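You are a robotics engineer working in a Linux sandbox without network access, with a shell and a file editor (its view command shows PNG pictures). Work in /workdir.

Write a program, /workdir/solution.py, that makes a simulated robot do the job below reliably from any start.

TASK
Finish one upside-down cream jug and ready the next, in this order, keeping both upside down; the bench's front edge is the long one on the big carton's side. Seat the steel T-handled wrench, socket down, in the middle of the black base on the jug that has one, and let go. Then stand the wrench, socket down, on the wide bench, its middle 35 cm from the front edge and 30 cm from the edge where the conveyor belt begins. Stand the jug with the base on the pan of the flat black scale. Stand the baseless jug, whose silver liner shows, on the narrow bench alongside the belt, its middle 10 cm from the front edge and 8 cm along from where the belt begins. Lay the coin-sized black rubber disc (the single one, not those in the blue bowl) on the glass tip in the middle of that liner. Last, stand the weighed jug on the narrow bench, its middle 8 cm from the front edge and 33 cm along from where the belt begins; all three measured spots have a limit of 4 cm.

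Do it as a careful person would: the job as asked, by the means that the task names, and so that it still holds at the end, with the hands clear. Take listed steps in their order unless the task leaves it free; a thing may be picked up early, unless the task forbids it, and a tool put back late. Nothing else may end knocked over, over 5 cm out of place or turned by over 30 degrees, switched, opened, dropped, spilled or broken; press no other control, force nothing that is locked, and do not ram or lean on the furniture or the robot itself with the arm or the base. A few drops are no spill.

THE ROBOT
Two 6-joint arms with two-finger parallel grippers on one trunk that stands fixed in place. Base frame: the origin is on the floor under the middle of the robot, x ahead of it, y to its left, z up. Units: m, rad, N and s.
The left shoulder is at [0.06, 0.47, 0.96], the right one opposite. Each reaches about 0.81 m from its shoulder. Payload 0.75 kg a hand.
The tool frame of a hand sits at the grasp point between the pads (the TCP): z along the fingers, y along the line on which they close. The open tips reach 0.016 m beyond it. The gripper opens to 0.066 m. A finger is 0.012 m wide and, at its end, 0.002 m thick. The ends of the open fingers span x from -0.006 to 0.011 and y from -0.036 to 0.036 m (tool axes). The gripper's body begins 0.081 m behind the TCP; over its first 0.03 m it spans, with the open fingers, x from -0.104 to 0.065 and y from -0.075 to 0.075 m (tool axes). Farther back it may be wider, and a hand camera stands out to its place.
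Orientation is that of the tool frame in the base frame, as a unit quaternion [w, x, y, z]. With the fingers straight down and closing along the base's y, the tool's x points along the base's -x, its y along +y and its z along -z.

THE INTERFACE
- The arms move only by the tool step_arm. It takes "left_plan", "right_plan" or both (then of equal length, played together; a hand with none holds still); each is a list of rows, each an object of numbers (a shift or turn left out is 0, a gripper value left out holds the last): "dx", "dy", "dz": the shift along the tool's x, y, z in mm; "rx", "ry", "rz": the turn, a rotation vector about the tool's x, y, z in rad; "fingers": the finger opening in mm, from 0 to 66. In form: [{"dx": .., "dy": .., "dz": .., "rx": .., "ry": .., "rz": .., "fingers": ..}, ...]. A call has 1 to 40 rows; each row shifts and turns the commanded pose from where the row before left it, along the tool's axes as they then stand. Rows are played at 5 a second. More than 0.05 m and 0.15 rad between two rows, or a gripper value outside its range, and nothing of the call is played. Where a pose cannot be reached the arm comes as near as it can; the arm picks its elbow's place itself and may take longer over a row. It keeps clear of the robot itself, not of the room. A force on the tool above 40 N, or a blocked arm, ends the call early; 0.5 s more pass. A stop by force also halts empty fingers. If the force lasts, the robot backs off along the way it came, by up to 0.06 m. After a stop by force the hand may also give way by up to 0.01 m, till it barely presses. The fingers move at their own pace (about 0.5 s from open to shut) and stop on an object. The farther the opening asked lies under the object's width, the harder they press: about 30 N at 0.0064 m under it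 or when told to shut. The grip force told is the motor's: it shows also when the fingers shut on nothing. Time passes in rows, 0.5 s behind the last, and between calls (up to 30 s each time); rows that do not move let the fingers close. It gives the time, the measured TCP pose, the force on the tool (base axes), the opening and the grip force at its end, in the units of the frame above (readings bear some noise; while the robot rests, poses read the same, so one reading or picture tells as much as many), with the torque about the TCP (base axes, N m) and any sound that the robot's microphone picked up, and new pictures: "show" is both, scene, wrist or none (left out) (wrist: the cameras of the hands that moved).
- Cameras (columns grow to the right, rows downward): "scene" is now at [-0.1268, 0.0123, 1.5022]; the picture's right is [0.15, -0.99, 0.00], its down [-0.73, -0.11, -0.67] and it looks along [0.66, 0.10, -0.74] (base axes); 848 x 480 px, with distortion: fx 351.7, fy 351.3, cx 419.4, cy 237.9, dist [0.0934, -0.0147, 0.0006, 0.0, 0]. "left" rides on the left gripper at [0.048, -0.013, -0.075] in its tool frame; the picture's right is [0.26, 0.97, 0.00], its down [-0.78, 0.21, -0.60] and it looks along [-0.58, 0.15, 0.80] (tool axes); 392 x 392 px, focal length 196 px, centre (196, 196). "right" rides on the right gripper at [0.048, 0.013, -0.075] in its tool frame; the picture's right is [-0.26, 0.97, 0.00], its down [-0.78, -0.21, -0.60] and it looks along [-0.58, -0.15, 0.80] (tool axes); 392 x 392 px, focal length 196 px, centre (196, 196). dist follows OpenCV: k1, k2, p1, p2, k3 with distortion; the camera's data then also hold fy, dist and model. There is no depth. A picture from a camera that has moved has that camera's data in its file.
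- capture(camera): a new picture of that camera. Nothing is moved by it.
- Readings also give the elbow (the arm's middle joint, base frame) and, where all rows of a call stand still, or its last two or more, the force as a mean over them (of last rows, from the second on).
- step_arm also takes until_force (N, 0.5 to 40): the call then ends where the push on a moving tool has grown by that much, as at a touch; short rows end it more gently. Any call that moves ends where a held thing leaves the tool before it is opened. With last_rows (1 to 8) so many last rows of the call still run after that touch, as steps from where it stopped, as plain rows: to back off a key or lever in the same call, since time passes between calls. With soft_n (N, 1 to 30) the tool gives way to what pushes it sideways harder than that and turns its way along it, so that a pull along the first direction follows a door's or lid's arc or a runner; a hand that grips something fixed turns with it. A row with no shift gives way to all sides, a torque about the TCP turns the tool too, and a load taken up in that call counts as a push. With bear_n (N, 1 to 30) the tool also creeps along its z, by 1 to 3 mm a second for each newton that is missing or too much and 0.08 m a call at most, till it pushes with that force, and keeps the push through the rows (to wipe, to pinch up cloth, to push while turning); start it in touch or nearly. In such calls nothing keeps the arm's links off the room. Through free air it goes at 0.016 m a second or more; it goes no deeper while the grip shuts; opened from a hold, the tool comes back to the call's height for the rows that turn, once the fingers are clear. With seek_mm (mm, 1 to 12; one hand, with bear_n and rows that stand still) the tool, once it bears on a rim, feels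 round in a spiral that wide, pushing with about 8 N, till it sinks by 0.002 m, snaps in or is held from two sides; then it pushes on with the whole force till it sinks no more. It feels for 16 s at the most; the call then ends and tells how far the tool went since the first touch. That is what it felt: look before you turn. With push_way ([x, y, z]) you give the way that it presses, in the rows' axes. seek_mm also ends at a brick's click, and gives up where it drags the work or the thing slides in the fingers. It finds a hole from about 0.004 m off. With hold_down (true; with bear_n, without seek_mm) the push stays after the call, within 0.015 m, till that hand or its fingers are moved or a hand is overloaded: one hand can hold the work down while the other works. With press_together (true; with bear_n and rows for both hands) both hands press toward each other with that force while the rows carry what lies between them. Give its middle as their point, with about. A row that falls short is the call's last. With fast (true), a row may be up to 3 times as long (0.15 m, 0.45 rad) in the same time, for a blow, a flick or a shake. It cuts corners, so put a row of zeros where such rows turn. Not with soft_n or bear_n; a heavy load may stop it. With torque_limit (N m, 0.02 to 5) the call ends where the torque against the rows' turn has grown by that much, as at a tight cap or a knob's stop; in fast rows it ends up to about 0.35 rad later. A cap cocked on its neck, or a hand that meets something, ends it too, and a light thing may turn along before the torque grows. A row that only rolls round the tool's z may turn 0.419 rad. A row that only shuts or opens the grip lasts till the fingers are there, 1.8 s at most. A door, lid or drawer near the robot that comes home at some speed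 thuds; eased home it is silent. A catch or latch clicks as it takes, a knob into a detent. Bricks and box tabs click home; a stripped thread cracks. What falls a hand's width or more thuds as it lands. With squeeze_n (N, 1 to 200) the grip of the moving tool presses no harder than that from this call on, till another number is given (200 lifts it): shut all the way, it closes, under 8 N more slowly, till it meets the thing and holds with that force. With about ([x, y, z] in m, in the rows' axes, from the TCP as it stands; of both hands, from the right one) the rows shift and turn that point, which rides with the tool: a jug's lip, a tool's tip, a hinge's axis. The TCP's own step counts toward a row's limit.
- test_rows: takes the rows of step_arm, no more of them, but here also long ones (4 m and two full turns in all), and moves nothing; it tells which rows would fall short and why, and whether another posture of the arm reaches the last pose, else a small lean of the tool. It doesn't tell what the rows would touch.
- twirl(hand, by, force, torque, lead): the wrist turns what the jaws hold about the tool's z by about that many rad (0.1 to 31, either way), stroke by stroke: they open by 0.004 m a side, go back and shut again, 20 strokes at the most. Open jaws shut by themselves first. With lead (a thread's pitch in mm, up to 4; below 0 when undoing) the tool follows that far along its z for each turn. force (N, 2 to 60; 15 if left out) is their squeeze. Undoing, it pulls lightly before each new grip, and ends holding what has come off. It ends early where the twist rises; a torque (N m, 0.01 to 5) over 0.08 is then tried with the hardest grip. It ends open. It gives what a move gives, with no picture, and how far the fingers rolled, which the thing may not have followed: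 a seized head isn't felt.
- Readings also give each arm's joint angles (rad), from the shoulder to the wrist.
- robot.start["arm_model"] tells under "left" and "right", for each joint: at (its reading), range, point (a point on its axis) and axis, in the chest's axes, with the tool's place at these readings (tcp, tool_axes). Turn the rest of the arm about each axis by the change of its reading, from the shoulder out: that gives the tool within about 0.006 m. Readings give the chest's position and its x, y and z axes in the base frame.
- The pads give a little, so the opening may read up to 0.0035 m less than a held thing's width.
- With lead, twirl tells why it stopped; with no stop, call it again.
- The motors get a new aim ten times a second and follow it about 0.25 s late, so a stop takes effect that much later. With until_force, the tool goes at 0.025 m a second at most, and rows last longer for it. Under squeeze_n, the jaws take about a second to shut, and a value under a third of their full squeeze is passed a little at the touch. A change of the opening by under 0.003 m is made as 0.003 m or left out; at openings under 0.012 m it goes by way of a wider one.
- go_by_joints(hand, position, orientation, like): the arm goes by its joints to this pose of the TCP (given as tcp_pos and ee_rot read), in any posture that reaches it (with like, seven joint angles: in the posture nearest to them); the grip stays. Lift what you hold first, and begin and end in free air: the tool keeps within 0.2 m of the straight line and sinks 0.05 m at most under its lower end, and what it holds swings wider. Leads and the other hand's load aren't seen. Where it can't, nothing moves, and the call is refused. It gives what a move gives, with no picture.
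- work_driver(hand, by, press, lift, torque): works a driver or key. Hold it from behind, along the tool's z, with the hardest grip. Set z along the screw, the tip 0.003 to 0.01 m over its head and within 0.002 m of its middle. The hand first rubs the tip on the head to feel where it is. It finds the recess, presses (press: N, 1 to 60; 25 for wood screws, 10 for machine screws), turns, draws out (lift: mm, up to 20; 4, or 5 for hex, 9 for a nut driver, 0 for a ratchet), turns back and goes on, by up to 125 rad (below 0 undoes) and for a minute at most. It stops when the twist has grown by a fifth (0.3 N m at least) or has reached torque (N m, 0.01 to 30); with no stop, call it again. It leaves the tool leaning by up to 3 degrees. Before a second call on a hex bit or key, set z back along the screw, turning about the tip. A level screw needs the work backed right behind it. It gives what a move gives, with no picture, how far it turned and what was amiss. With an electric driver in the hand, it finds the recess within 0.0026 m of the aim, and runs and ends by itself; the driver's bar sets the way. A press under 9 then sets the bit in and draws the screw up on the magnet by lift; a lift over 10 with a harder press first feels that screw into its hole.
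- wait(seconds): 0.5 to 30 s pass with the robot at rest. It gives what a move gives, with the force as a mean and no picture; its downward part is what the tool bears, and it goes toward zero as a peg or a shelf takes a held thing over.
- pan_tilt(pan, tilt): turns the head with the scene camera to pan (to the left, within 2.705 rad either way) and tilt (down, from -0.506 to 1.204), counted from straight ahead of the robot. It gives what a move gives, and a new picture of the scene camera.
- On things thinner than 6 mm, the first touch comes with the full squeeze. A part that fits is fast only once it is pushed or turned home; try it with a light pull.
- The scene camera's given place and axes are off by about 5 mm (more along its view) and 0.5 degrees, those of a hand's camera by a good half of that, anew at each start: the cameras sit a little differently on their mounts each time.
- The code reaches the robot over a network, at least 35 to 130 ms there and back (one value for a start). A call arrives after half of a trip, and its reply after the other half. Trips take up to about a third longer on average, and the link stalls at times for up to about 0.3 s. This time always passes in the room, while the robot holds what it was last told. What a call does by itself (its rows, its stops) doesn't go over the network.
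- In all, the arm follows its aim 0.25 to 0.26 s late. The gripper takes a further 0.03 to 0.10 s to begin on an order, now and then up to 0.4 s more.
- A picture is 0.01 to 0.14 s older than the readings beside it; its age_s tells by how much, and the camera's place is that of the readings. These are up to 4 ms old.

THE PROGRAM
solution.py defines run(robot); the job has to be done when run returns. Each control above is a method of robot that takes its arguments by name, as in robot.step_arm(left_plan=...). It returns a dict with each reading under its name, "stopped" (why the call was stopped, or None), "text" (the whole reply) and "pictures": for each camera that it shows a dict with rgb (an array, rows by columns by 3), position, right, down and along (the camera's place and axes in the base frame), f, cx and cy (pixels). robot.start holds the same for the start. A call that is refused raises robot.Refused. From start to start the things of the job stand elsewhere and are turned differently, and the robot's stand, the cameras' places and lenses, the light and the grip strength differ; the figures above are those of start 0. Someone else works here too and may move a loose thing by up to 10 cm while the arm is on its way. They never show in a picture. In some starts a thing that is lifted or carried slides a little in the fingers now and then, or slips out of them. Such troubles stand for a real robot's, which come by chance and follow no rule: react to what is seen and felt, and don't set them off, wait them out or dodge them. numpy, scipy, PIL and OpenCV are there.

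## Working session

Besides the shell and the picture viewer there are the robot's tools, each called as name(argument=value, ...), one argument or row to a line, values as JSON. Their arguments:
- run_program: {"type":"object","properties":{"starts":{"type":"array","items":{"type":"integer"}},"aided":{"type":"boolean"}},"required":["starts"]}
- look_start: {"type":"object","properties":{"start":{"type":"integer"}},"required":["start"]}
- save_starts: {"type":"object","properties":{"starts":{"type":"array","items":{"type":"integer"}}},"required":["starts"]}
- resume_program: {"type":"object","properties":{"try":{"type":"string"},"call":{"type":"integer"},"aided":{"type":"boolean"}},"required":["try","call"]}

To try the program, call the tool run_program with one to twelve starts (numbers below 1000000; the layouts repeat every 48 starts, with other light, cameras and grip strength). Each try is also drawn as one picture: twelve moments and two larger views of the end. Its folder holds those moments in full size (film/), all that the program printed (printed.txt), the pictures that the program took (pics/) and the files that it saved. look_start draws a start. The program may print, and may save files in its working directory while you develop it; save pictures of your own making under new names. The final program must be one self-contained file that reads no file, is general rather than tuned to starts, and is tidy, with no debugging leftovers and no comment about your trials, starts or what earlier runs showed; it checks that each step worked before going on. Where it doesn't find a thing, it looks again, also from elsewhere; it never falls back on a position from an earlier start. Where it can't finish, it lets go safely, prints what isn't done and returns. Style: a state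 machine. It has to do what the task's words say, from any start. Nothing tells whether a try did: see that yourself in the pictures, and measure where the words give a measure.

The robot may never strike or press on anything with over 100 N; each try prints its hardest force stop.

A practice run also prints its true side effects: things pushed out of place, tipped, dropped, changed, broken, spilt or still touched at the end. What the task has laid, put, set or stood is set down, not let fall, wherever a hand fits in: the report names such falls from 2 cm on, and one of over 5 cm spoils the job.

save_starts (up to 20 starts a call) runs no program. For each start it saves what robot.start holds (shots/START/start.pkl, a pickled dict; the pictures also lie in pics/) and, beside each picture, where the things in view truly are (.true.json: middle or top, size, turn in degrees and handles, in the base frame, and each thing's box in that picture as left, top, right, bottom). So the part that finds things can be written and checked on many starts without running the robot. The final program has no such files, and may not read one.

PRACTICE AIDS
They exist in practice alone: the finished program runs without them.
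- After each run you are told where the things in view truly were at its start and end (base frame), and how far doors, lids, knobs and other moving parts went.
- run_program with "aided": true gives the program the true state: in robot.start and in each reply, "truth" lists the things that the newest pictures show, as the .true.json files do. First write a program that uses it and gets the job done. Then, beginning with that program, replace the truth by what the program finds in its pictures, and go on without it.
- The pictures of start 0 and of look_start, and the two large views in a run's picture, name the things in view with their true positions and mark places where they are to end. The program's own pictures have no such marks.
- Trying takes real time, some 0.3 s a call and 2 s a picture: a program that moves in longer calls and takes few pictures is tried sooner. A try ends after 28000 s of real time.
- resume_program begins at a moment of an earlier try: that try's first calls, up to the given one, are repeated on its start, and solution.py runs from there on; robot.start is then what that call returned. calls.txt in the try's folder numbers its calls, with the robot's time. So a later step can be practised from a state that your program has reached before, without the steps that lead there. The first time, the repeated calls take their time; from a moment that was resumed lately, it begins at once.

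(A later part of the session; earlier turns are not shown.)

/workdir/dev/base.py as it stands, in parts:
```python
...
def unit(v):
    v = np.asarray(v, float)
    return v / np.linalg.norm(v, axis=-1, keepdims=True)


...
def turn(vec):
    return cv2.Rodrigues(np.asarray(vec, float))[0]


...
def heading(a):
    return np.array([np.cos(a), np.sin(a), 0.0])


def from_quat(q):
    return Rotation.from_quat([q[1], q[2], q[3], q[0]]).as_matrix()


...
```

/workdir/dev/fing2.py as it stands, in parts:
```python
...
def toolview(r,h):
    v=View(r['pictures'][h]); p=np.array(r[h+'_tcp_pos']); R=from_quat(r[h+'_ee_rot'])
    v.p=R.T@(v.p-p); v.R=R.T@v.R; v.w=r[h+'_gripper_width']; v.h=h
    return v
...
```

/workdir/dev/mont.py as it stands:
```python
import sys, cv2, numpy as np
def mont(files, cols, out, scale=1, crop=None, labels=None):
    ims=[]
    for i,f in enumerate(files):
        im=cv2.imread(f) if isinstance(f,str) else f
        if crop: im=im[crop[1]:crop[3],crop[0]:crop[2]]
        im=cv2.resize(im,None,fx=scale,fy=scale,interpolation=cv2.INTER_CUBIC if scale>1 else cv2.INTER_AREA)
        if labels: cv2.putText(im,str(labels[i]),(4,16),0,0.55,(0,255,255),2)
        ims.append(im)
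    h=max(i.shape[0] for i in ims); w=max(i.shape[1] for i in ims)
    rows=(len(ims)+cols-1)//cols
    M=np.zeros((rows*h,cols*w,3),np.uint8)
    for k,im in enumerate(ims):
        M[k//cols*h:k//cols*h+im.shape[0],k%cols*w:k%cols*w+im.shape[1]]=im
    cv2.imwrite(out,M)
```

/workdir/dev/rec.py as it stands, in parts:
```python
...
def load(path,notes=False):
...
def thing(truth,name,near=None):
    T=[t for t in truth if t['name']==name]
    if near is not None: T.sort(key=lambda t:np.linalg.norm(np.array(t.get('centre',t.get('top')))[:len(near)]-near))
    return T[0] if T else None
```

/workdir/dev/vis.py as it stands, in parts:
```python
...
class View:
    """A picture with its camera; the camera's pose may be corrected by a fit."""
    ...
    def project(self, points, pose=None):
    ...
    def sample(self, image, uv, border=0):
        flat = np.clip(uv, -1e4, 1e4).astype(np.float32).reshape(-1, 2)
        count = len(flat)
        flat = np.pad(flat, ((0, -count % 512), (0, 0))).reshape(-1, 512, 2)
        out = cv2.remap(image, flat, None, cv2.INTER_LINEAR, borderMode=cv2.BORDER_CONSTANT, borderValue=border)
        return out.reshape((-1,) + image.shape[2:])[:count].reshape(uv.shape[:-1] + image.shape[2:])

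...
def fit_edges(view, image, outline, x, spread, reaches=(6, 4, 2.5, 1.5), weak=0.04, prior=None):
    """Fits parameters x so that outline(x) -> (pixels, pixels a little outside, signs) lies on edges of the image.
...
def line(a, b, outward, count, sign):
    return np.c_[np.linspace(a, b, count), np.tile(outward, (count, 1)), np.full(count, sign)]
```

run_program(
  starts=[0,1,2,3,5,6,7,8,9,10,11,12],
  aided=true,
)

```text
start 0: the program ran to its end; ended at 69 s after 60 calls; force stops 0; side effects: none; picture: runs/012_start0/film.png
truly, at the start (base frame, m): socket wrench middle [0.438, -0.288, 0.756], turned -136.0 degrees; jug base middle [0.428, -0.122, 0.96], turned 78.0 degrees; end bench top [0.78, 0.8, 0.72], turned -90.0 degrees; based vacuum jug middle [0.433, -0.098, 0.841], turned 78.0 degrees; baseless vacuum jug middle [0.464, 0.149, 0.841], turned -173.0 degrees; rubber tip guard middle [0.43, -0.21, 0.724], turned -90.0 degrees; glass tip of the liner top [0.489, 0.152, 0.943], turned 67.0 degrees; jug base middle [0.509, -0.45, 0.896], turned -52.0 degrees; jug base middle [0.511, -0.45, 0.878], turned 80.0 degrees; jug base middle [0.511, -0.45, 0.86], turned -171.0 degrees; jug lid middle [0.429, -0.119, 0.729], turned to 0.0 degrees (shut 0.0, open 70.0); jug base middle [0.51, -0.45, 0.842], turned 35.0 degrees; jug base middle [0.511, -0.45, 0.824], turned 156.0 degrees
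truly, at the end (base frame, m): socket wrench middle [0.438, -0.288, 0.756], turned -136.0 degrees; jug base middle [0.428, -0.122, 0.96], turned 78.0 degrees; end bench top [0.78, 0.8, 0.72], turned -90.0 degrees; based vacuum jug middle [0.433, -0.098, 0.841], turned 78.0 degrees; baseless vacuum jug middle [0.464, 0.149, 0.841], turned -173.0 degrees; rubber tip guard middle [0.43, -0.21, 0.724], turned -90.0 degrees; glass tip of the liner top [0.489, 0.152, 0.943], turned 67.0 degrees; jug base middle [0.509, -0.45, 0.896], turned -52.0 degrees; jug base middle [0.511, -0.45, 0.878], turned 80.0 degrees; jug base middle [0.511, -0.45, 0.86], turned -171.0 degrees; jug base middle [0.51, -0.45, 0.842], turned 35.0 degrees; jug base middle [0.426, -0.571, 0.77], turned 108.0 degrees; jug base middle [0.511, -0.45, 0.824], turned 156.0 degrees; jug base middle [0.434, -0.87, 0.914], turned 148.0 degrees; jug base middle [0.426, -0.572, 0.752], turned 62.0 degrees; jug base middle [0.51, -0.45, 0.806], turned 62.0 degrees
truly, parts that move: jug lid turns from 0 (shut) to 70 (open) degrees: 0 at the start, 0 to 0 on the way, 0 at the end

start 1: the program ran to its end; ended at 73 s after 60 calls; force stops 0; side effects: none; picture: runs/012_start1/film.png
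truly, at the start (base frame, m): socket wrench middle [0.388, -0.238, 0.756], turned -136.0 degrees; jug base middle [0.378, -0.072, 0.96], turned 78.0 degrees; end bench top [0.73, 0.85, 0.72], turned -90.0 degrees; based vacuum jug middle [0.383, -0.048, 0.841], turned 78.0 degrees; baseless vacuum jug middle [0.474, 0.179, 0.841], turned 9.0 degrees; rubber tip guard middle [0.38, -0.16, 0.724], turned -90.0 degrees; glass tip of the liner top [0.449, 0.175, 0.943], turned -110.0 degrees; jug lid middle [0.379, -0.069, 0.729], turned to 0.0 degrees (shut 0.0, open 70.0); jug base middle [0.459, -0.4, 0.896], turned -52.0 degrees; jug base middle [0.461, -0.4, 0.878], turned 80.0 degrees; jug base middle [0.461, -0.4, 0.86], turned -171.0 degrees
truly, at the end (base frame, m): socket wrench middle [0.388, -0.238, 0.756], turned -136.0 degrees; jug base middle [0.378, -0.072, 0.96], turned 78.0 degrees; end bench top [0.73, 0.85, 0.72], turned -90.0 degrees; based vacuum jug middle [0.383, -0.048, 0.841], turned 78.0 degrees; baseless vacuum jug middle [0.474, 0.179, 0.841], turned 9.0 degrees; rubber tip guard middle [0.38, -0.16, 0.724], turned -90.0 degrees; glass tip of the liner top [0.449, 0.175, 0.943], turned -110.0 degrees; jug base middle [0.459, -0.4, 0.896], turned -52.0 degrees; jug base middle [0.461, -0.4, 0.878], turned 80.0 degrees; jug base middle [0.384, -0.82, 0.914], turned 148.0 degrees; jug base middle [0.384, -0.82, 0.896], turned 165.0 degrees; jug base middle [0.461, -0.4, 0.86], turned -171.0 degrees; jug base middle [0.385, -0.821, 0.878], turned 80.0 degrees; jug base middle [0.46, -0.4, 0.842], turned 35.0 degrees; jug base middle [0.376, -0.521, 0.77], turned 108.0 degrees; jug base middle [0.385, -0.821, 0.86], turned 23.0 degrees
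truly, parts that move: jug lid turns from 0 (shut) to 70 (open) degrees: 0 at the start, 0 to 0 on the way, 0 at the end

start 2: the program ran to its end; ended at 74 s after 60 calls; force stops 0; side effects: none; picture: runs/012_start2/film.png
truly, at the start (base frame, m): socket wrench middle [0.438, -0.288, 0.756], turned -136.0 degrees; jug base middle [0.428, -0.122, 0.96], turned 78.0 degrees; end bench top [0.78, 0.8, 0.72], turned -90.0 degrees; based vacuum jug middle [0.433, -0.098, 0.841], turned 78.0 degrees; baseless vacuum jug middle [0.56, 0.133, 0.841], turned -1.0 degrees; rubber tip guard middle [0.43, -0.21, 0.724], turned -90.0 degrees; glass tip of the liner top [0.535, 0.134, 0.943], turned -121.0 degrees; jug base middle [0.509, -0.45, 0.896], turned -52.0 degrees; jug base middle [0.511, -0.45, 0.878], turned 80.0 degrees
truly, at the end (base frame, m): socket wrench middle [0.438, -0.288, 0.756], turned -136.0 degrees; jug base middle [0.428, -0.122, 0.96], turned 78.0 degrees; end bench top [0.78, 0.8, 0.72], turned -90.0 degrees; based vacuum jug middle [0.433, -0.098, 0.841], turned 78.0 degrees; baseless vacuum jug middle [0.56, 0.133, 0.841], turned -1.0 degrees; rubber tip guard middle [0.43, -0.21, 0.724], turned -90.0 degrees; glass tip of the liner top [0.535, 0.134, 0.943], turned -121.0 degrees; jug base middle [0.509, -0.45, 0.896], turned -52.0 degrees; jug base middle [0.511, -0.45, 0.878], turned 80.0 degrees; jug base middle [0.51, -0.45, 0.86], turned -171.0 degrees; jug base middle [0.509, -0.45, 0.842], turned 35.0 degrees; jug base middle [0.426, -0.572, 0.77], turned 108.0 degrees; jug base middle [0.511, -0.45, 0.824], turned 156.0 degrees; jug base middle [0.426, -0.572, 0.752], turned 62.0 degrees;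 jug base middle [0.434, -0.87, 0.914], turned 148.0 degrees; jug base middle [0.51, -0.45, 0.806], turned 62.0 degrees
truly, parts that move: jug lid turns from 0 (shut) to 70 (open) degrees: 0 at the start, 0 to 0 on the way, 0 at the end

start 3: the program ran to its end; ended at 74 s after 60 calls; force stops 0; side effects: none; picture: runs/012_start3/film.png
truly, at the start (base frame, m): socket wrench middle [0.438, -0.288, 0.756], turned -136.0 degrees; jug base middle [0.428, -0.122, 0.96], turned 78.0 degrees; based vacuum jug middle [0.433, -0.098, 0.841], turned 78.0 degrees; baseless vacuum jug middle [0.549, 0.148, 0.841], turned -4.0 degrees; rubber tip guard middle [0.43, -0.21, 0.724], turned -90.0 degrees; glass tip of the liner top [0.524, 0.15, 0.943], turned -124.0 degrees; jug base middle [0.509, -0.45, 0.896], turned -52.0 degrees; jug base middle [0.511, -0.45, 0.878], turned 80.0 degrees; jug lid middle [0.429, -0.119, 0.729], turned to 0.0 degrees (shut 0.0, open 70.0); jug base middle [0.511, -0.45, 0.86], turned -171.0 degrees; jug base middle [0.51, -0.45, 0.842], turned 35.0 degrees
truly, at the end (base frame, m): socket wrench middle [0.438, -0.288, 0.756], turned -136.0 degrees; jug base middle [0.428, -0.122, 0.96], turned 78.0 degrees; end bench top [0.78, 0.8, 0.72], turned -90.0 degrees; based vacuum jug middle [0.433, -0.098, 0.841], turned 78.0 degrees; baseless vacuum jug middle [0.549, 0.148, 0.841], turned -4.0 degrees; rubber tip guard middle [0.43, -0.21, 0.724], turned -90.0 degrees; glass tip of the liner top [0.524, 0.15, 0.943], turned -124.0 degrees; jug base middle [0.509, -0.45, 0.896], turned -52.0 degrees; jug base middle [0.511, -0.45, 0.878], turned 80.0 degrees; jug base middle [0.511, -0.45, 0.86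], turned -171.0 degrees; jug base middle [0.51, -0.45, 0.842], turned 35.0 degrees; jug base middle [0.426, -0.571, 0.77], turned 108.0 degrees; jug base middle [0.511, -0.45, 0.824], turned 156.0 degrees; jug base middle [0.434, -0.87, 0.914], turned 148.0 degrees; jug base middle [0.426, -0.572, 0.752], turned 62.0 degrees; jug base middle [0.51, -0.45, 0.806], turned 62.0 degrees
truly, parts that move: jug lid turns from 0 (shut) to 70 (open) degrees: 0 at the start, 0 to 0 on the way, 0 at the end

start 5: the program ran to its end; ended at 71 s after 60 calls; force stops 0; side effects: none; picture: runs/012_start5/film.png
truly, at the start (base frame, m): socket wrench middle [0.338, -0.288, 0.756], turned -136.0 degrees; jug base middle [0.328, -0.122, 0.96], turned 78.0 degrees; based vacuum jug middle [0.333, -0.098, 0.841], turned 78.0 degrees; kitchen scale pan top [0.5, -0.182, 0.738], turned 0.0 degrees; baseless vacuum jug middle [0.411, 0.114, 0.841], turned 178.0 degrees; rubber tip guard middle [0.33, -0.21, 0.724], turned -90.0 degrees; glass tip of the liner top [0.436, 0.113, 0.943], turned 58.0 degrees; jug base middle [0.409, -0.45, 0.896], turned -52.0 degrees; jug base middle [0.411, -0.45, 0.878], turned 80.0 degrees; jug base middle [0.41, -0.45, 0.86], turned -171.0 degrees; jug base middle [0.409, -0.45, 0.842], turned 35.0 degrees; jug base middle [0.411, -0.45, 0.824], turned 156.0 degrees; jug lid middle [0.329, -0.119, 0.729], turned to 0.0 degrees (shut 0.0, open 70.0); jug base middle [0.41, -0.45, 0.806], turned 62.0 degrees; jug lid middle [0.433, 0.113, 0.729], turned to 0.0 degrees (shut 0.0, open 70.0); jug base middle [0.41, -0.45, 0.788], turned -36.0 degrees
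truly, at the end (base frame, m): socket wrench middle [0.338, -0.288, 0.756], turned -136.0 degrees; jug base middle [0.328, -0.122, 0.96], turned 78.0 degrees; end bench top [0.68, 0.8, 0.72], turned -90.0 degrees; based vacuum jug middle [0.333, -0.098, 0.841], turned 78.0 degrees; kitchen scale pan top [0.5, -0.182, 0.738], turned 0.0 degrees; baseless vacuum jug middle [0.411, 0.114, 0.841], turned 178.0 degrees; rubber tip guard middle [0.33, -0.21, 0.724], turned -90.0 degrees; glass tip of the liner top [0.436, 0.113, 0.943], turned 58.0 degrees; jug base middle [0.409, -0.45, 0.896], turned -52.0 degrees; jug base middle [0.411, -0.45, 0.878], turned 80.0 degrees; jug base middle [0.41, -0.45, 0.86], turned -171.0 degrees; jug base middle [0.409, -0.45, 0.842], turned 35.0 degrees; jug base middle [0.411, -0.45, 0.824], turned 156.0 degrees; jug base middle [0.326, -0.572, 0.77], turned 108.0 degrees; jug base middle [0.41, -0.45, 0.806], turned 62.0 degrees; jug base middle [0.334, -0.87, 0.914], turned 148.0 degrees
truly, parts that move: jug lid turns from 0 (shut) to 70 (open) degrees: 0 at the start, 0 to 0 on the way, 0 at the end; jug lid turns from 0 (shut) to 70 (open) degrees: 0 at the start, 0 to 0 on the way, 0 at the end; jug lid turns from 0 (shut) to 70 (open) degrees: 0 at the start, 0 to 0 on the way, 0 at the end

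start 6: the program ran to its end; ended at 72 s after 60 calls; force stops 0; side effects: none; picture: runs/012_start6/film.png
truly, at the start (base frame, m): socket wrench middle [0.388, -0.338, 0.756], turned -136.0 degrees; jug base middle [0.378, -0.172, 0.96], turned 78.0 degrees; based vacuum jug middle [0.383, -0.148, 0.841], turned 78.0 degrees; baseless vacuum jug middle [0.438, 0.067, 0.841], turned 0.0 degrees; rubber tip guard middle [0.38, -0.26, 0.724], turned -90.0 degrees; glass tip of the liner top [0.413, 0.067, 0.943], turned -120.0 degrees; jug lid middle [0.379, -0.169, 0.729], turned to 0.0 degrees (shut 0.0, open 70.0); jug base middle [0.459, -0.5, 0.896], turned -52.0 degrees; jug base middle [0.461, -0.5, 0.878], turned 80.0 degrees; jug base middle [0.461, -0.5, 0.86], turned -171.0 degrees
truly, at the end (base frame, m): socket wrench middle [0.388, -0.338, 0.756], turned -136.0 degrees; jug base middle [0.378, -0.172, 0.96], turned 78.0 degrees; end bench top [0.73, 0.75, 0.72], turned -90.0 degrees; based vacuum jug middle [0.383, -0.148, 0.841], turned 78.0 degrees; baseless vacuum jug middle [0.438, 0.067, 0.841], turned 0.0 degrees; rubber tip guard middle [0.38, -0.26, 0.724], turned -90.0 degrees; glass tip of the liner top [0.413, 0.067, 0.943], turned -120.0 degrees; jug base middle [0.459, -0.5, 0.896], turned -52.0 degrees; jug base middle [0.461, -0.5, 0.878], turned 80.0 degrees; jug base middle [0.461, -0.5, 0.86], turned -171.0 degrees; jug base middle [0.46, -0.5, 0.842], turned 35.0 degrees; jug base middle [0.461, -0.5, 0.824], turned 156.0 degrees; jug base middle [0.46, -0.5, 0.806], turned 62.0 degrees; jug base middle [0.376, -0.621, 0.77], turned 108.0 degrees; jug base middle [0.46, -0.5, 0.788], turned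 -36.0 degrees; jug base middle [0.376, -0.622, 0.752], turned 62.0 degrees
truly, parts that move: jug lid turns from 0 (shut) to 70 (open) degrees: 0 at the start, 0 to 0 on the way, 0 at the end

start 7: the program ran to its end; ended at 77 s after 60 calls; force stops 0; side effects: none; picture: runs/012_start7/film.png
truly, at the start (base frame, m): socket wrench middle [0.388, -0.338, 0.756], turned -136.0 degrees; jug base middle [0.378, -0.172, 0.96], turned 78.0 degrees; based vacuum jug middle [0.383, -0.148, 0.841], turned 78.0 degrees; baseless vacuum jug middle [0.445, 0.074, 0.841], turned 180.0 degrees; rubber tip guard middle [0.38, -0.26, 0.724], turned -90.0 degrees; glass tip of the liner top [0.47, 0.074, 0.943], turned 60.0 degrees; jug lid middle [0.379, -0.169, 0.729], turned to 0.0 degrees (shut 0.0, open 70.0); jug base middle [0.459, -0.5, 0.896], turned -52.0 degrees; jug base middle [0.461, -0.5, 0.878], turned 80.0 degrees; jug base middle [0.461, -0.5, 0.86], turned -171.0 degrees; jug lid middle [0.467, 0.074, 0.729], turned to 0.0 degrees (shut 0.0, open 70.0); jug base middle [0.46, -0.5, 0.842], turned 35.0 degrees
truly, at the end (base frame, m): socket wrench middle [0.388, -0.338, 0.756], turned -136.0 degrees; jug base middle [0.378, -0.172, 0.96], turned 78.0 degrees; end bench top [0.73, 0.75, 0.72], turned -90.0 degrees; based vacuum jug middle [0.383, -0.148, 0.841], turned 78.0 degrees; baseless vacuum jug middle [0.445, 0.074, 0.841], turned 180.0 degrees; rubber tip guard middle [0.38, -0.26, 0.724], turned -90.0 degrees; glass tip of the liner top [0.47, 0.074, 0.943], turned 60.0 degrees; jug base middle [0.459, -0.5, 0.896], turned -52.0 degrees; jug base middle [0.461, -0.5, 0.878], turned 80.0 degrees; jug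 base middle [0.461, -0.5, 0.86], turned -171.0 degrees; jug base middle [0.46, -0.5, 0.842], turned 35.0 degrees; jug base middle [0.461, -0.5, 0.824], turned 156.0 degrees; jug base middle [0.46, -0.5, 0.806], turned 62.0 degrees; jug base middle [0.376, -0.621, 0.77], turned 108.0 degrees; jug base middle [0.46, -0.5, 0.788], turned -36.0 degrees; jug base middle [0.376, -0.622, 0.752], turned 62.0 degrees
truly, parts that move: jug lid turns from 0 (shut) to 70 (open) degrees: 0 at the start, 0 to 0 on the way, 0 at the end; jug lid turns from 0 (shut) to 70 (open) degrees: 0 at the start, 0 to 0 on the way, 0 at the end; jug lid turns from 0 (shut) to 70 (open) degrees: 0 at the start, 0 to 0 on the way, 0 at the end

start 8: the program ran to its end; ended at 69 s after 60 calls; force stops 0; side effects: none; picture: runs/012_start8/film.png
truly, at the start (base frame, m): socket wrench middle [0.388, -0.338, 0.756], turned -136.0 degrees; jug base middle [0.378, -0.172, 0.96], turned 78.0 degrees; end bench top [0.73, 0.75, 0.72], turned -90.0 degrees; based vacuum jug middle [0.383, -0.148, 0.841], turned 78.0 degrees; kitchen scale pan top [0.55, -0.232, 0.738], turned 0.0 degrees; baseless vacuum jug middle [0.425, 0.087, 0.841], turned -168.0 degrees; rubber tip guard middle [0.38, -0.26, 0.724], turned -90.0 degrees; glass tip of the liner top [0.449, 0.092, 0.943], turned 72.0 degrees; jug base middle [0.459, -0.5, 0.896], turned -52.0 degrees; jug base middle [0.46, -0.5, 0.878], turned 80.0 degrees; jug base middle [0.46, -0.5, 0.86], turned -171.0 degrees; jug base middle [0.459, -0.5, 0.842], turned 35.0 degrees; jug base middle [0.461, -0.5, 0.824], turned 156.0 degrees; jug base middle [0.46, -0.5, 0.806], turned 62.0 degrees; jug base middle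 [0.46, -0.5, 0.788], turned -36.0 degrees; jug base middle [0.459, -0.5, 0.77], turned 9.0 degrees
truly, at the end (base frame, m): socket wrench middle [0.388, -0.338, 0.756], turned -136.0 degrees; jug base middle [0.378, -0.172, 0.96], turned 78.0 degrees; end bench top [0.73, 0.75, 0.72], turned -90.0 degrees; based vacuum jug middle [0.383, -0.148, 0.841], turned 78.0 degrees; baseless vacuum jug middle [0.425, 0.087, 0.841], turned -168.0 degrees; rubber tip guard middle [0.38, -0.26, 0.724], turned -90.0 degrees; glass tip of the liner top [0.449, 0.092, 0.943], turned 72.0 degrees; jug base middle [0.459, -0.5, 0.896], turned -52.0 degrees; jug base middle [0.46, -0.5, 0.878], turned 80.0 degrees; jug base middle [0.46, -0.5, 0.86], turned -171.0 degrees; jug base middle [0.459, -0.5, 0.842], turned 35.0 degrees; jug base middle [0.461, -0.5, 0.824], turned 156.0 degrees; jug base middle [0.46, -0.5, 0.806], turned 62.0 degrees; jug base middle [0.376, -0.622, 0.77], turned 108.0 degrees; jug base middle [0.46, -0.5, 0.788], turned -36.0 degrees; jug base middle [0.376, -0.622, 0.752], turned 62.0 degrees
truly, parts that move: jug lid turns from 0 (shut) to 70 (open) degrees: 0 at the start, 0 to 0 on the way, 0 at the end

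start 9: the program ran to its end; ended at 76 s after 60 calls; force stops 0; side effects: none; picture: runs/012_start9/film.png
truly, at the start (base frame, m): socket wrench middle [0.388, -0.288, 0.756], turned -136.0 degrees; jug base middle [0.378, -0.122, 0.96], turned 78.0 degrees; end bench top [0.73, 0.8, 0.72], turned -90.0 degrees; based vacuum jug middle [0.383, -0.098, 0.841], turned 78.0 degrees; baseless vacuum jug middle [0.499, 0.135, 0.841], turned -14.0 degrees; rubber tip guard middle [0.38, -0.21, 0.724], turned -90.0 degrees; glass tip of the liner top [0.475, 0.141, 0.943], turned -134.0 degrees; jug base middle [0.459, -0.45, 0.896], turned -52.0 degrees; jug base middle [0.461, -0.45, 0.878], turned 80.0 degrees; jug lid middle [0.379, -0.119, 0.729], turned to 0.0 degrees (shut 0.0, open 70.0); jug base middle [0.461, -0.45, 0.86], turned -171.0 degrees; jug base middle [0.46, -0.45, 0.842], turned 35.0 degrees; jug base middle [0.461, -0.45, 0.824], turned 156.0 degrees
truly, at the end (base frame, m): socket wrench middle [0.388, -0.288, 0.756], turned -136.0 degrees; jug base middle [0.378, -0.122, 0.96], turned 78.0 degrees; end bench top [0.73, 0.8, 0.72], turned -90.0 degrees; based vacuum jug middle [0.383, -0.098, 0.841], turned 78.0 degrees; baseless vacuum jug middle [0.499, 0.135, 0.841], turned -14.0 degrees; rubber tip guard middle [0.38, -0.21, 0.724], turned -90.0 degrees; glass tip of the liner top [0.475, 0.141, 0.943], turned -134.0 degrees; jug base middle [0.459, -0.45, 0.896], turned -52.0 degrees; jug base middle [0.461, -0.45, 0.878], turned 80.0 degrees; jug base middle [0.461, -0.45, 0.86], turned -171.0 degrees; jug base middle [0.46, -0.45, 0.842], turned 35.0 degrees; jug base middle [0.461, -0.45, 0.824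], turned 156.0 degrees; jug base middle [0.376, -0.571, 0.77], turned 108.0 degrees; jug base middle [0.46, -0.45, 0.806], turned 62.0 degrees; jug base middle [0.384, -0.87, 0.914], turned 148.0 degrees; jug base middle [0.376, -0.572, 0.752], turned 62.0 degrees
truly, parts that move: jug lid turns from 0 (shut) to 70 (open) degrees: 0 at the start, 0 to 0 on the way, 0 at the end

start 10: the program ran to its end; ended at 74 s after 60 calls; force stops 0; side effects: none; picture: runs/012_start10/film.png
truly, at the start (base frame, m): socket wrench middle [0.338, -0.338, 0.756], turned -136.0 degrees; jug base middle [0.328, -0.172, 0.96], turned 78.0 degrees; end bench top [0.68, 0.75, 0.72], turned -90.0 degrees; based vacuum jug middle [0.333, -0.148, 0.841], turned 78.0 degrees; kitchen scale pan top [0.5, -0.232, 0.738], turned 0.0 degrees; baseless vacuum jug middle [0.449, 0.103, 0.841], turned -4.0 degrees; rubber tip guard middle [0.33, -0.26, 0.724], turned -90.0 degrees; glass tip of the liner top [0.424, 0.105, 0.943], turned -124.0 degrees; jug base middle [0.409, -0.5, 0.896], turned -52.0 degrees; jug base middle [0.41, -0.5, 0.878], turned 80.0 degrees; jug base middle [0.41, -0.5, 0.86], turned -171.0 degrees; jug base middle [0.409, -0.5, 0.842], turned 35.0 degrees; jug base middle [0.411, -0.5, 0.824], turned 156.0 degrees; jug lid middle [0.329, -0.169, 0.729], turned to 0.0 degrees (shut 0.0, open 70.0); jug base middle [0.41, -0.5, 0.806], turned 62.0 degrees; jug base middle [0.41, -0.5, 0.788], turned -36.0 degrees
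truly, at the end (base frame, m): socket wrench middle [0.338, -0.338, 0.756], turned -136.0 degrees; jug base middle [0.328, -0.172, 0.96], turned 78.0 degrees; end bench top [0.68, 0.75, 0.72], turned -90.0 degrees; based vacuum jug middle [0.333, -0.148, 0.841], turned 78.0 degrees; kitchen scale pan top [0.5, -0.232, 0.738], turned 0.0 degrees; baseless vacuum jug middle [0.449, 0.103, 0.841], turned -4.0 degrees; rubber tip guard middle [0.33, -0.26, 0.724], turned -90.0 degrees; glass tip of the liner top [0.424, 0.105, 0.943], turned -124.0 degrees; jug base middle [0.409, -0.5, 0.896], turned -52.0 degrees; jug base middle [0.41, -0.5, 0.878], turned 80.0 degrees; jug base middle [0.41, -0.5, 0.86], turned -171.0 degrees; jug base middle [0.409, -0.5, 0.842], turned 35.0 degrees; jug base middle [0.411, -0.5, 0.824], turned 156.0 degrees; jug base middle [0.41, -0.5, 0.806], turned 62.0 degrees; jug base middle [0.326, -0.622, 0.77], turned 108.0 degrees; jug base middle [0.41, -0.5, 0.788], turned -36.0 degrees
truly, parts that move: jug lid turns from 0 (shut) to 70 (open) degrees: 0 at the start, 0 to 0 on the way, 0 at the end

start 11: the program ran to its end; ended at 77 s after 60 calls; force stops 0; side effects: none; picture: runs/012_start11/film.png
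truly, at the start (base frame, m): socket wrench middle [0.388, -0.288, 0.756], turned -136.0 degrees; jug base middle [0.378, -0.122, 0.96], turned 78.0 degrees; based vacuum jug middle [0.383, -0.098, 0.841], turned 78.0 degrees; baseless vacuum jug middle [0.488, 0.122, 0.841], turned 4.0 degrees; rubber tip guard middle [0.38, -0.21, 0.724], turned -90.0 degrees; glass tip of the liner top [0.463, 0.12, 0.943], turned -116.0 degrees; jug base middle [0.459, -0.45, 0.896], turned -52.0 degrees; jug base middle [0.461, -0.45, 0.878], turned 80.0 degrees; jug base middle [0.461, -0.45, 0.86], turned -171.0 degrees; jug lid middle [0.379, -0.119, 0.729], turned to 0.0 degrees (shut 0.0, open 70.0); jug base middle [0.46, -0.45, 0.842], turned 35.0 degrees; jug base middle [0.461, -0.45, 0.824], turned 156.0 degrees; jug base middle [0.46, -0.45, 0.806], turned 62.0 degrees
truly, at the end (base frame, m): socket wrench middle [0.388, -0.288, 0.756], turned -136.0 degrees; jug base middle [0.378, -0.122, 0.96], turned 78.0 degrees; end bench top [0.73, 0.8, 0.72], turned -90.0 degrees; based vacuum jug middle [0.383, -0.098, 0.841], turned 78.0 degrees; baseless vacuum jug middle [0.488, 0.122, 0.841], turned 4.0 degrees; rubber tip guard middle [0.38, -0.21, 0.724], turned -90.0 degrees; glass tip of the liner top [0.463, 0.12, 0.943], turned -116.0 degrees; jug base middle [0.459, -0.45, 0.896], turned -52.0 degrees; jug base middle [0.461, -0.45, 0.878], turned 80.0 degrees; jug base middle [0.461, -0.45, 0.86], turned -171.0 degrees; jug base middle [0.46, -0.45, 0.842], turned 35.0 degrees; jug base middle [0.461, -0.45, 0.824], turned 156.0 degrees; jug base middle [0.376, -0.571, 0.77], turned 108.0 degrees; jug base middle [0.46, -0.45, 0.806], turned 62.0 degrees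; jug base middle [0.384, -0.87, 0.914], turned 148.0 degrees; jug base middle [0.376, -0.572, 0.752], turned 62.0 degrees
truly, parts that move: jug lid turns from 0 (shut) to 70 (open) degrees: 0 at the start, 0 to 0 on the way, 0 at the end

start 12: the program ran to its end; ended at 76 s after 60 calls; force stops 0; side effects: none; picture: runs/012_start12/film.png
truly, at the start (base frame, m): socket wrench middle [0.438, -0.338, 0.756], turned -136.0 degrees; jug base middle [0.428, -0.172, 0.96], turned 78.0 degrees; end bench top [0.78, 0.75, 0.72], turned -90.0 degrees; based vacuum jug middle [0.433, -0.148, 0.841], turned 78.0 degrees; baseless vacuum jug middle [0.492, 0.097, 0.841], turned -4.0 degrees; rubber tip guard middle [0.43, -0.26, 0.724], turned -90.0 degrees; glass tip of the liner top [0.467, 0.099, 0.943], turned -124.0 degrees; jug lid middle [0.429, -0.169, 0.729], turned to 0.0 degrees (shut 0.0, open 70.0); jug base middle [0.509, -0.5, 0.896], turned -52.0 degrees
truly, at the end (base frame, m): socket wrench middle [0.438, -0.338, 0.756], turned -136.0 degrees; jug base middle [0.428, -0.172, 0.96], turned 78.0 degrees; end bench top [0.78, 0.75, 0.72], turned -90.0 degrees; based vacuum jug middle [0.433, -0.148, 0.841], turned 78.0 degrees; kitchen scale pan top [0.6, -0.232, 0.738], turned 0.0 degrees; baseless vacuum jug middle [0.492, 0.097, 0.841], turned -4.0 degrees; rubber tip guard middle [0.43, -0.26, 0.724], turned -90.0 degrees; glass tip of the liner top [0.467, 0.099, 0.943], turned -124.0 degrees; jug base middle [0.509, -0.5, 0.896], turned -52.0 degrees; jug base middle [0.511, -0.5, 0.878], turned 80.0 degrees; jug base middle [0.511, -0.5, 0.86], turned -171.0 degrees; jug base middle [0.51, -0.5,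 0.842], turned 35.0 degrees; jug base middle [0.511, -0.5, 0.824], turned 156.0 degrees; jug base middle [0.426, -0.621, 0.77], turned 108.0 degrees; jug base middle [0.51, -0.5, 0.806], turned 62.0 degrees; jug base middle [0.426, -0.622, 0.752], turned 62.0 degrees
truly, parts that move: jug lid turns from 0 (shut) to 70 (open) degrees: 0 at the start, 0 to 0 on the way, 0 at the end
```

```bash
cd /workdir && cat > dev/data.py <<'E'
import sys,glob; sys.path.insert(0,'/workdir/dev')
from rec import *
import numpy as np
from base import *
def shots(run):
    """list of (tag, readings, picture dict, hand) with the latest readings before each capture"""
    out=[]; now={}; tag='start'
    for n,k,r in load(run,True):
        if n=='note': tag=k['tag']; continue
        now.update(r)
        for c,p in r.get('pictures',{}).items(): out.append((tag if c!='scene' else 'scene',dict(now),p,c))
    return out
def truth0(run):
    tr=load(run)[0][2]['truth']
    def axis(name):
        t=thing(tr,name); c=np.array(t['centre'])-0.025*heading(np.radians(t['yaw'])); return np.r_[c[:2],.72,np.radians(t['yaw'])]
    c=np.r_[thing(tr,'jug base',np.array([.4,-.12,.96]))['centre'][:2],.72,np.radians(78)]; b=axis('baseless vacuum jug'); b[:2]=thing(tr,'glass tip of the liner')['top'][:2]
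    return dict(based=c,baseless=b,wrench=np.r_[c[:3]+[.01,-.166,0],np.radians(44)],disc=np.r_[c[:3]+[.002,-.088,0],0],scale=np.r_[c[:3]+[.172,-.078,0],0],bench=np.r_[c[0]-.078,c[1]+.172,.72,0])
RUNS=sorted(glob.glob('/workdir/runs/012_*'),key=lambda s:int(s.split('start')[1]))
E
python3 - <<'E'
import sys; sys.path.insert(0,'dev')
from data import *; from mont import mont
S=shots(RUNS[0]); print([(s[0],s[3]) for s in S])
F=[s for s in S if s[0]=='finger' and s[3]=='right']
ims=[np.uint8(255*(s[2]['rgb'][100:392,:,::-1]/255.)**.55) for s in F]
mont(ims,2,'view/a.png',scale=2)
for r in RUNS[:4]:
    for s in shots(r):
        if s[0]=='park':
            h=s[3]; R=from_quat(s[1][h+'_ee_rot']); print(h,np.round(R.T@(np.array(s[2]['position'])-s[1][h+'_tcp_pos'])*1000,1),np.round(R.T@s[2]['along'],4),s[2]['f'],s[2].get('dist'),s[2]['cx'])
E
```

```text
[('scene', 'scene'), ('start', 'right'), ('start', 'left'), ('scene', 'scene'), ('park', 'left'), ('park', 'right'), ('finger', 'left'), ('finger', 'left'), ('finger', 'left'), ('finger', 'left'), ('finger', 'right'), ('finger', 'right'), ('finger', 'right'), ('finger', 'right'), ('baseless', 'left'), ('baseless', 'left'), ('scale', 'right'), ('based', 'right'), ('based', 'right'), ('wrench', 'right'), ('wrench', 'right'), ('wrench', 'right'), ('scene', 'scene')]
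left [ 47.9 -12.6 -75.2] [-0.577   0.1524  0.8025] 195.6 None 196.0
right [ 47.6  12.3 -73.5] [-0.5778 -0.1504  0.8022] 195.6 None 196.0
left [ 48.1 -12.7 -75. ] [-0.5749  0.1506  0.8042] 195.6 None 196.0
right [ 48.1  12.4 -73.5] [-0.5761 -0.1548  0.8027] 195.6 None 196.0
left [ 48.5 -13.2 -75.1] [-0.576   0.1536  0.8029] 195.6 None 196.0
right [ 48.2  13.3 -73.3] [-0.5763 -0.1538  0.8026] 195.6 None 196.0
left [ 48.4 -12.9 -74.6] [-0.5777  0.1524  0.802 ] 195.6 None 196.0
right [ 47.9  13.  -73.6] [-0.5775 -0.1524  0.8021] 195.6 None 196.0
```

View /workdir/view/a.png

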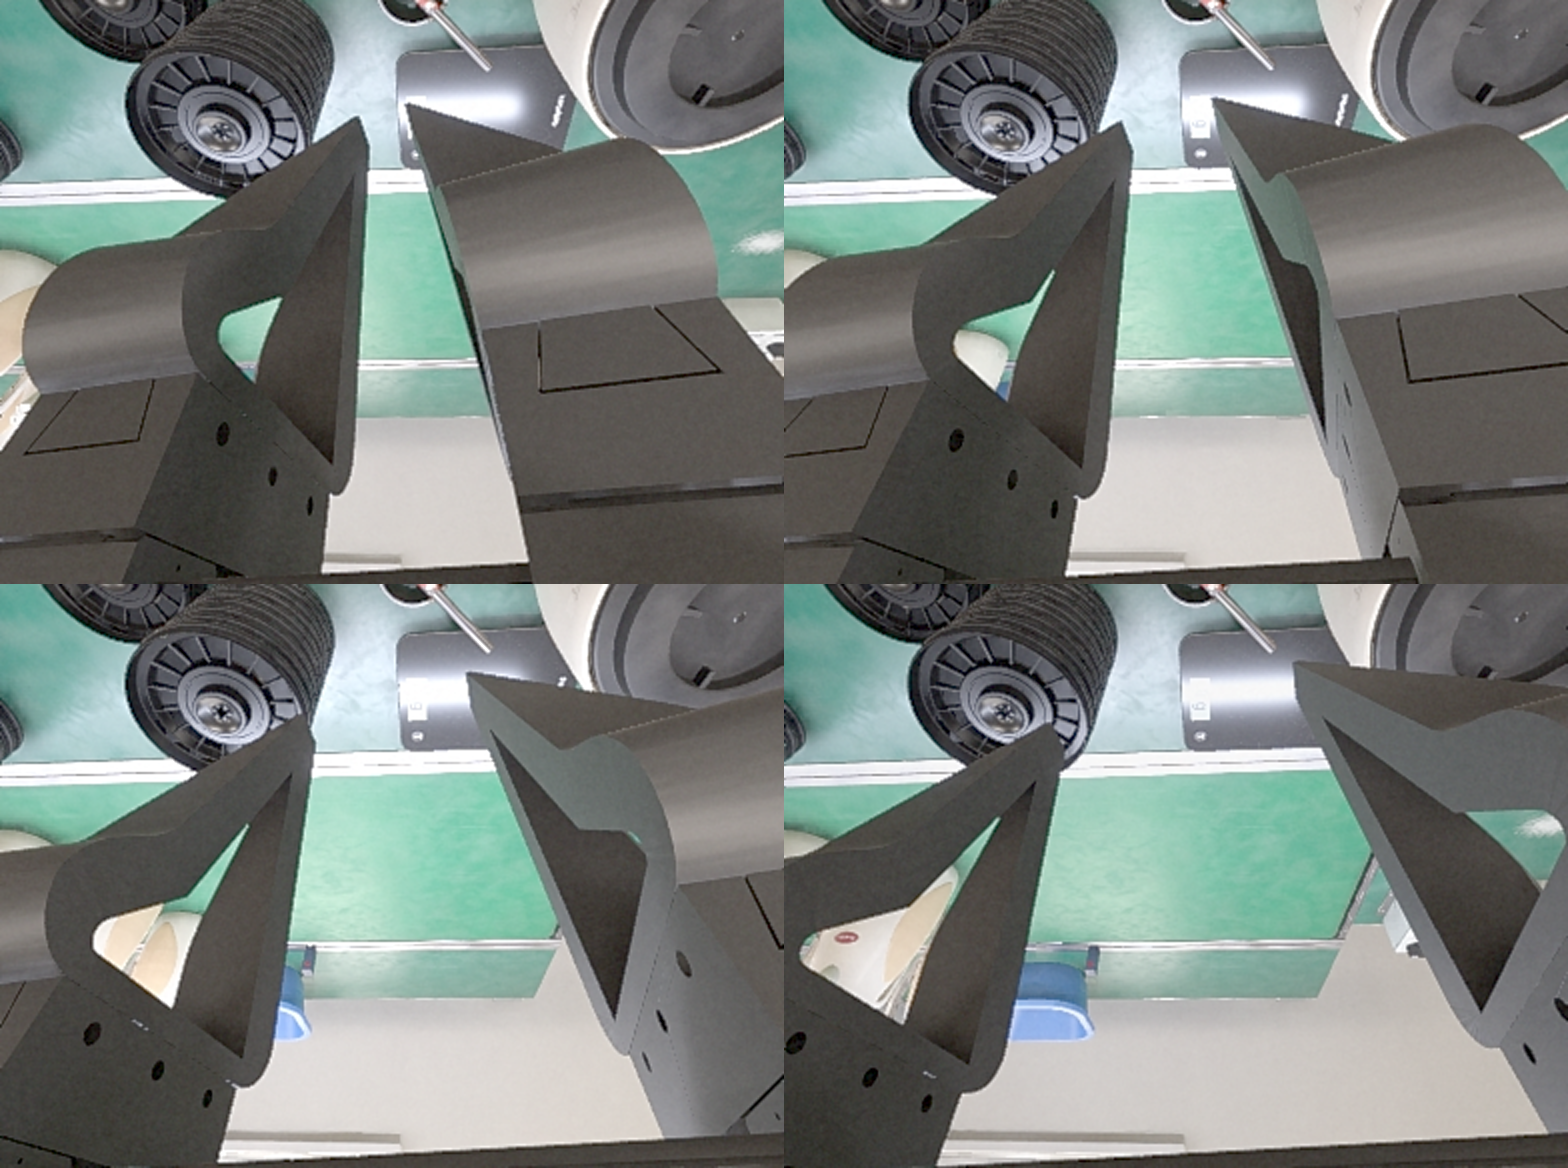

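```bash
cd /workdir && cat > dev/fing3.py <<'E'
import sys; sys.path.insert(0,'dev')
from vis import *; from data import *; import pickle, viz
from mont import mont
np.set_printoptions(linewidth=200,suppress=True,precision=1)
def toolview(r,pic,h):
    v=View(pic); p=np.array(r[h+'_tcp_pos']); R=from_quat(r[h+'_ee_rot'])
    v.p=R.T@(v.p-p); v.R=R.T@v.R; v.w=r[h+'_gripper_width']; v.h=h
    return v
# points (x, y beyond half opening, z) in mm: B, C, A, D, tip a, tip b, rail
d0=np.array([0.4,-.4,18.8, -23.9,6.2,-49.8,  7.9,-2.3,18.2, 15.5,15,-20, 7.5,0,18, .5,0,18,  26,0,-81])
SD=np.array([10,10,.01]*4+[.01,10,10]*2+[10,.01,.01])
N=[24,16,3]; ND=len(d0)
def model(d,w):
    P=d.reshape(-1,3)/1000; M=[]
    for s in (1,-1):
        m=np.array([1,s,1]); o=np.array([0,w/2,0]); Q=(P+o)*m
        for (a,b,t0,t1,n,sg) in ((0,1,.04,.85,24,-1),(2,3,.06,.62,16,1),(4,5,.25,.75,3,-1)):
            M.append(line(Q[a]+(Q[b]-Q[a])*t0,Q[a]+(Q[b]-Q[a])*t1,unit(Q[b]-Q[a]),n,sg*s))
    return np.vstack(M)
def nrm(v,M,P):
    uv=v.project(M[:,:3],P); t=v.project(M[:,:3]+1e-4*M[:,3:6],P)-uv
    return uv,unit(t[:,::-1]*[1,-1])*M[:,6:]
def pose(v,x): return v.p+x[:3],turn(x[3:6])@v.R
SP=np.array([.003]*3+[.005]*3)
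def fit(v,d,x0,reaches):
    M=model(d,v.w); im=v.log.mean(2)
    def outl(x):
        uv,n=nrm(v,M,pose(v,x)); return uv,uv+n,np.ones(len(M))
    if x0 is None:
        g=cv2.GaussianBlur(im,(0,0),1.5); n=nrm(v,M,pose(v,np.zeros(6)))[1]
        X=np.stack(np.meshgrid(*[np.arange(-9,9.1,1.)]*3),-1).reshape(-1,3)/1000
        uv=v.project(M[:,:3]-X[:,None]); sc=np.minimum(v.sample(g,uv+2.5*n)-v.sample(g,uv-2.5*n),.6).sum(1)
        x0=np.r_[X[sc.argmax()],0,0,0]
    x,sh,n=fit_edges(v,im,outl,x0,SP,reaches=reaches,prior=np.zeros(6),weak=.08)
    return x,sh,outl
G=[]
for run in RUNS:
    S=shots(run)
    for h in ('left','right'):
        V=[toolview(s[1],s[2],h) for s in S if s[3]==h and s[0] in('finger','park','start')]
        big=[v for v in V if v.w>.06]; big[-1].log=np.max([v.log for v in big],0)
        G.append([[big[-1]]+[v for v in V if v.w<.06],None])
d=d0.copy()
for it in range(6):
    obs=[]
    for gi,g in enumerate(G):
        if it==2: g[1]=None
        for v in g[0]:
            x,sh,outl=fit(v,d,g[1],(8,6) if it==0 else (5,4) if it<3 else (3,2))
            if v is g[0][0]: g[1]=x; g.append(sh); g.append(x)
            uv,o,_=outl(x); l=fit_edges.last; obs.append((gi,v,l['found'],o-uv,l['trust']*(sh>(.5 if it>1 else .0))))
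    def res(z):
        out=[(z[:ND]-d0)/SD]
        for gi,v,f,n,t in obs: out.append(((v.project(model(z[:ND],v.w)[:,:3],pose(v,z[ND+6*gi:][:6]/1000))-f)*n).sum(1)*t)
        return np.concatenate(out+[z[ND:]/1000/np.tile(SP,len(G))])
    z=np.concatenate([d]+[g[1]*1000 for g in G])
    for _ in range(4):
        r0=res(z); J=np.zeros((len(r0),len(z)))
        for k in range(ND): e=np.zeros(len(z)); e[k]=1e-3; J[:,k]=(res(z+e)-r0)/1e-3
        own=np.concatenate([np.full(ND,-1)]+[np.full(86,o[0]) for o in obs]+[np.repeat(np.arange(len(G)),6)])
        for k in range(6):
            e=np.zeros(len(z)); e[ND+k::6]=1e-3; c=(res(z+e)-r0)/1e-3; m=own>=0; J[np.where(m)[0],ND+6*own[m]+k]=c[m]
        w=1/(1+(r0/.7)**2); w[:ND]=1; w[-6*len(G):]=1
        z=z-np.linalg.solve(J.T@(J*w[:,None]),J.T@(w*r0))
    d=z[:ND]
    for i,g in enumerate(G): g[1]=z[ND+6*i:][:6]/1000
    X=np.array([g[1] for g in G])*1000
    print(d,'mean',X.mean(0),'sd',X.std(0),np.median([g[-2] for g in G]).round(2),np.sort([g[-2] for g in G])[:4].round(2).tolist(),'res',np.median(np.abs(r0[r0!=0])).round(2))
print('single - all',(np.array([g[-1] for g in G])*1000-X).std(0),(np.array([g[-1] for g in G])*1000-X).mean(0))
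for h in (0,1): print('hand',h,X[h::2].mean(0),np.mean([g[0][0].p for g in G[h::2]],0)*1000)
print(X[:8])
pickle.dump((d,X),open('dev/fing3.pkl','wb'))
ims=[]
for g,k in ((G[1],0),(G[1],1),(G[8],2)):
    v=g[0][k]; x,sh,outl=fit(v,d,g[1],(2,)); im=viz.up(dict(rgb=v.rgb),1.5,.7)
    for u in outl(g[1])[0]: cv2.circle(im,tuple(np.int32((u+.5)*1.5)),1,(0,0,255),-1)
    ims.append(im)
mont(ims,3,'view/a.png')
E
time python3 dev/fing3.py
```

```text
[  1.6  -0.6  18.8 -24.    6.6 -49.8   7.4  -1.1  18.2  15.   16.6 -20.    7.5   0.2  12.7   0.5   0.1  12.4  26.    0.  -81. ] mean [ 0.2 -0.6 -2.2  0.5 -0.3 -0.9] sd [2.8 1.9 4.  3.2 2.2 2.5] 0.86 [0.74, 0.78, 0.78, 0.8] res 0.29
[  1.7  -0.6  18.8 -24.    6.6 -49.8   7.5  -1.   18.2  15.2  16.4 -20.    7.5   0.2  12.7   0.5   0.1  12.2  26.    0.  -81. ] mean [ 0.2 -0.6 -2.2  0.9 -0.3 -1. ] sd [2.8 2.  4.  3.3 2.1 2.7] 0.92 [0.78, 0.81, 0.81, 0.84] res 0.29
[  1.1  -0.5  18.8 -24.5   6.6 -49.8   7.3  -0.5  18.2  15.   16.8 -20.    7.5   0.2  13.3   0.5   0.1  12.9  26.    0.  -81. ] mean [ 0.2 -0.5 -2.1  0.5 -0.3 -0.7] sd [2.7 1.8 3.5 3.1 1.9 2.8] 0.92 [0.8, 0.81, 0.81, 0.84] res 0.27
[  1.   -0.5  18.8 -24.5   6.6 -49.8   7.4  -0.3  18.2  15.1  17.  -20.    7.5   0.2  13.8   0.5   0.1  13.4  26.    0.  -81. ] mean [ 0.1 -0.4 -1.6  1.  -0.2 -0.5] sd [2.7 1.8 3.5 3.2 2.  3.5] 0.95 [0.8, 0.8, 0.84, 0.84] res 0.25
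[  1.   -0.5  18.8 -24.5   6.6 -49.8   7.4  -0.2  18.2  15.1  16.9 -20.    7.5   0.2  13.7   0.5   0.1  13.4  26.    0.  -81. ] mean [ 0.1 -0.4 -1.6  1.  -0.2 -0.5] sd [2.7 1.8 3.5 3.2 2.  3.6] 0.97 [0.79, 0.81, 0.84, 0.87] res 0.25
[  1.   -0.5  18.8 -24.5   6.6 -49.8   7.4  -0.2  18.2  15.1  16.9 -20.    7.5   0.2  13.7   0.5   0.1  13.3  26.    0.  -81. ] mean [ 0.1 -0.4 -1.6  0.9 -0.2 -0.5] sd [2.7 1.8 3.5 3.2 2.  3.6] 0.97 [0.79, 0.81, 0.84, 0.87] res 0.25
single - all [0.1 0.4 0.3 1.5 0.9 2.7] [-0.  -0.   0.1 -0.1  0.1 -0. ]
hand 0 [-0.3 -0.4 -1.3 -0.4 -0.4 -0.9] [ 48.3 -12.7 -75.1]
hand 1 [ 0.6 -0.4 -2.   2.3 -0.1 -0.1] [ 48.2  12.8 -73.4]
[[-2.  -0.2 -3.5  1.7  0.6  2.1]
 [ 2.5  2.  -8.6  5.3 -0.1  0.3]
 [-2.1  0.6 -1.3 -7.3 -3.4 -2.6]
 [ 1.   1.9 -5.5 -2.  -4.4  3. ]
 [-0.2 -0.7  2.4  3.4 -2.2 -1. ]
 [ 1.8 -1.6  1.6 -1.   0.4 -3.4]
 [-0.1  1.   1.3 -3.2 -0.2 -3.4]
 [-2.5 -0.5 -2.3  0.9  0.4  1.4]]
real	0m22.355s
user	0m24.579s
sys	0m0.698s
```

View /workdir/view/a.png

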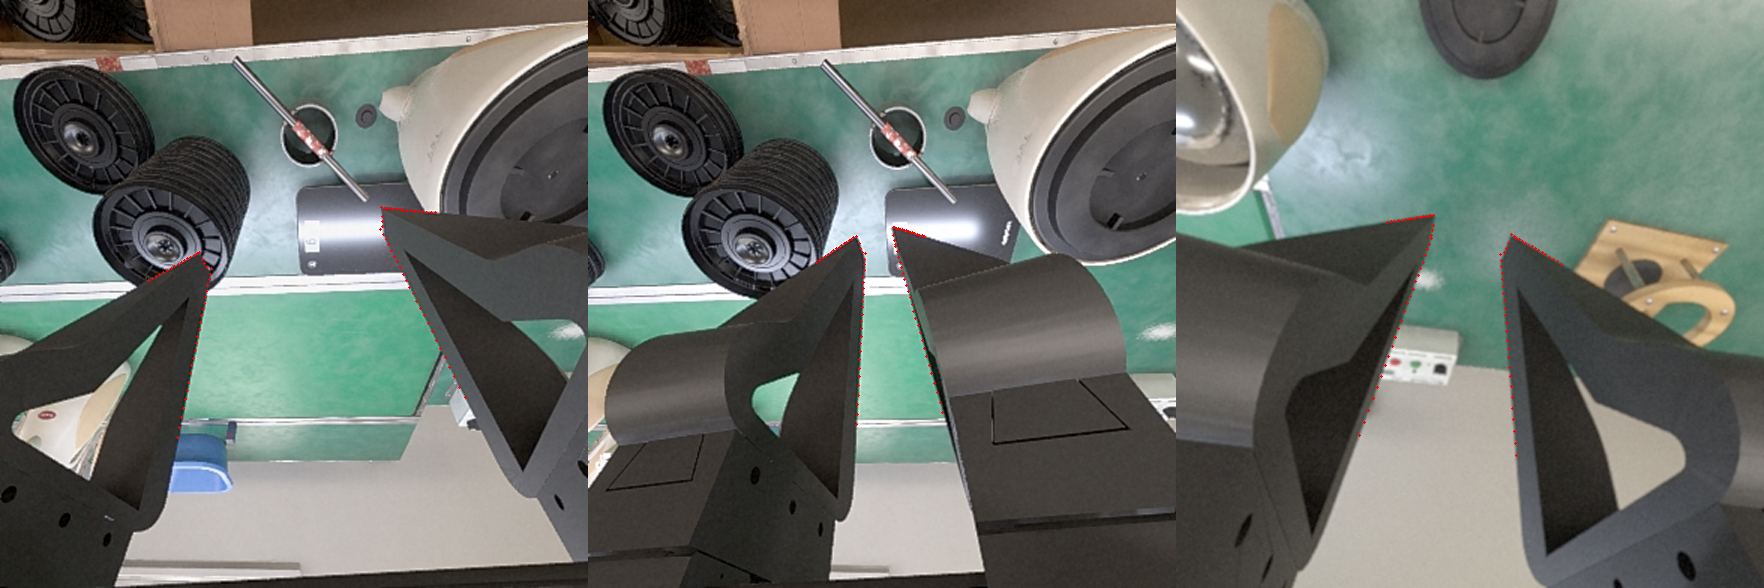

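```bash
cd /workdir && python3 - <<'E'
import sys; sys.path.insert(0,'dev')
from data import *; from mont import mont
ims=[]
for r in RUNS[:12]:
    S=[s for s in shots(r) if s[0]=='scene']; p=S[1][2]
    ims.append(p['rgb'][90:370,170:690,::-1].copy())
mont(ims,3,'view/a.png',labels=[r.split('start')[1] for r in RUNS])
E
```

```text
(no output)
```

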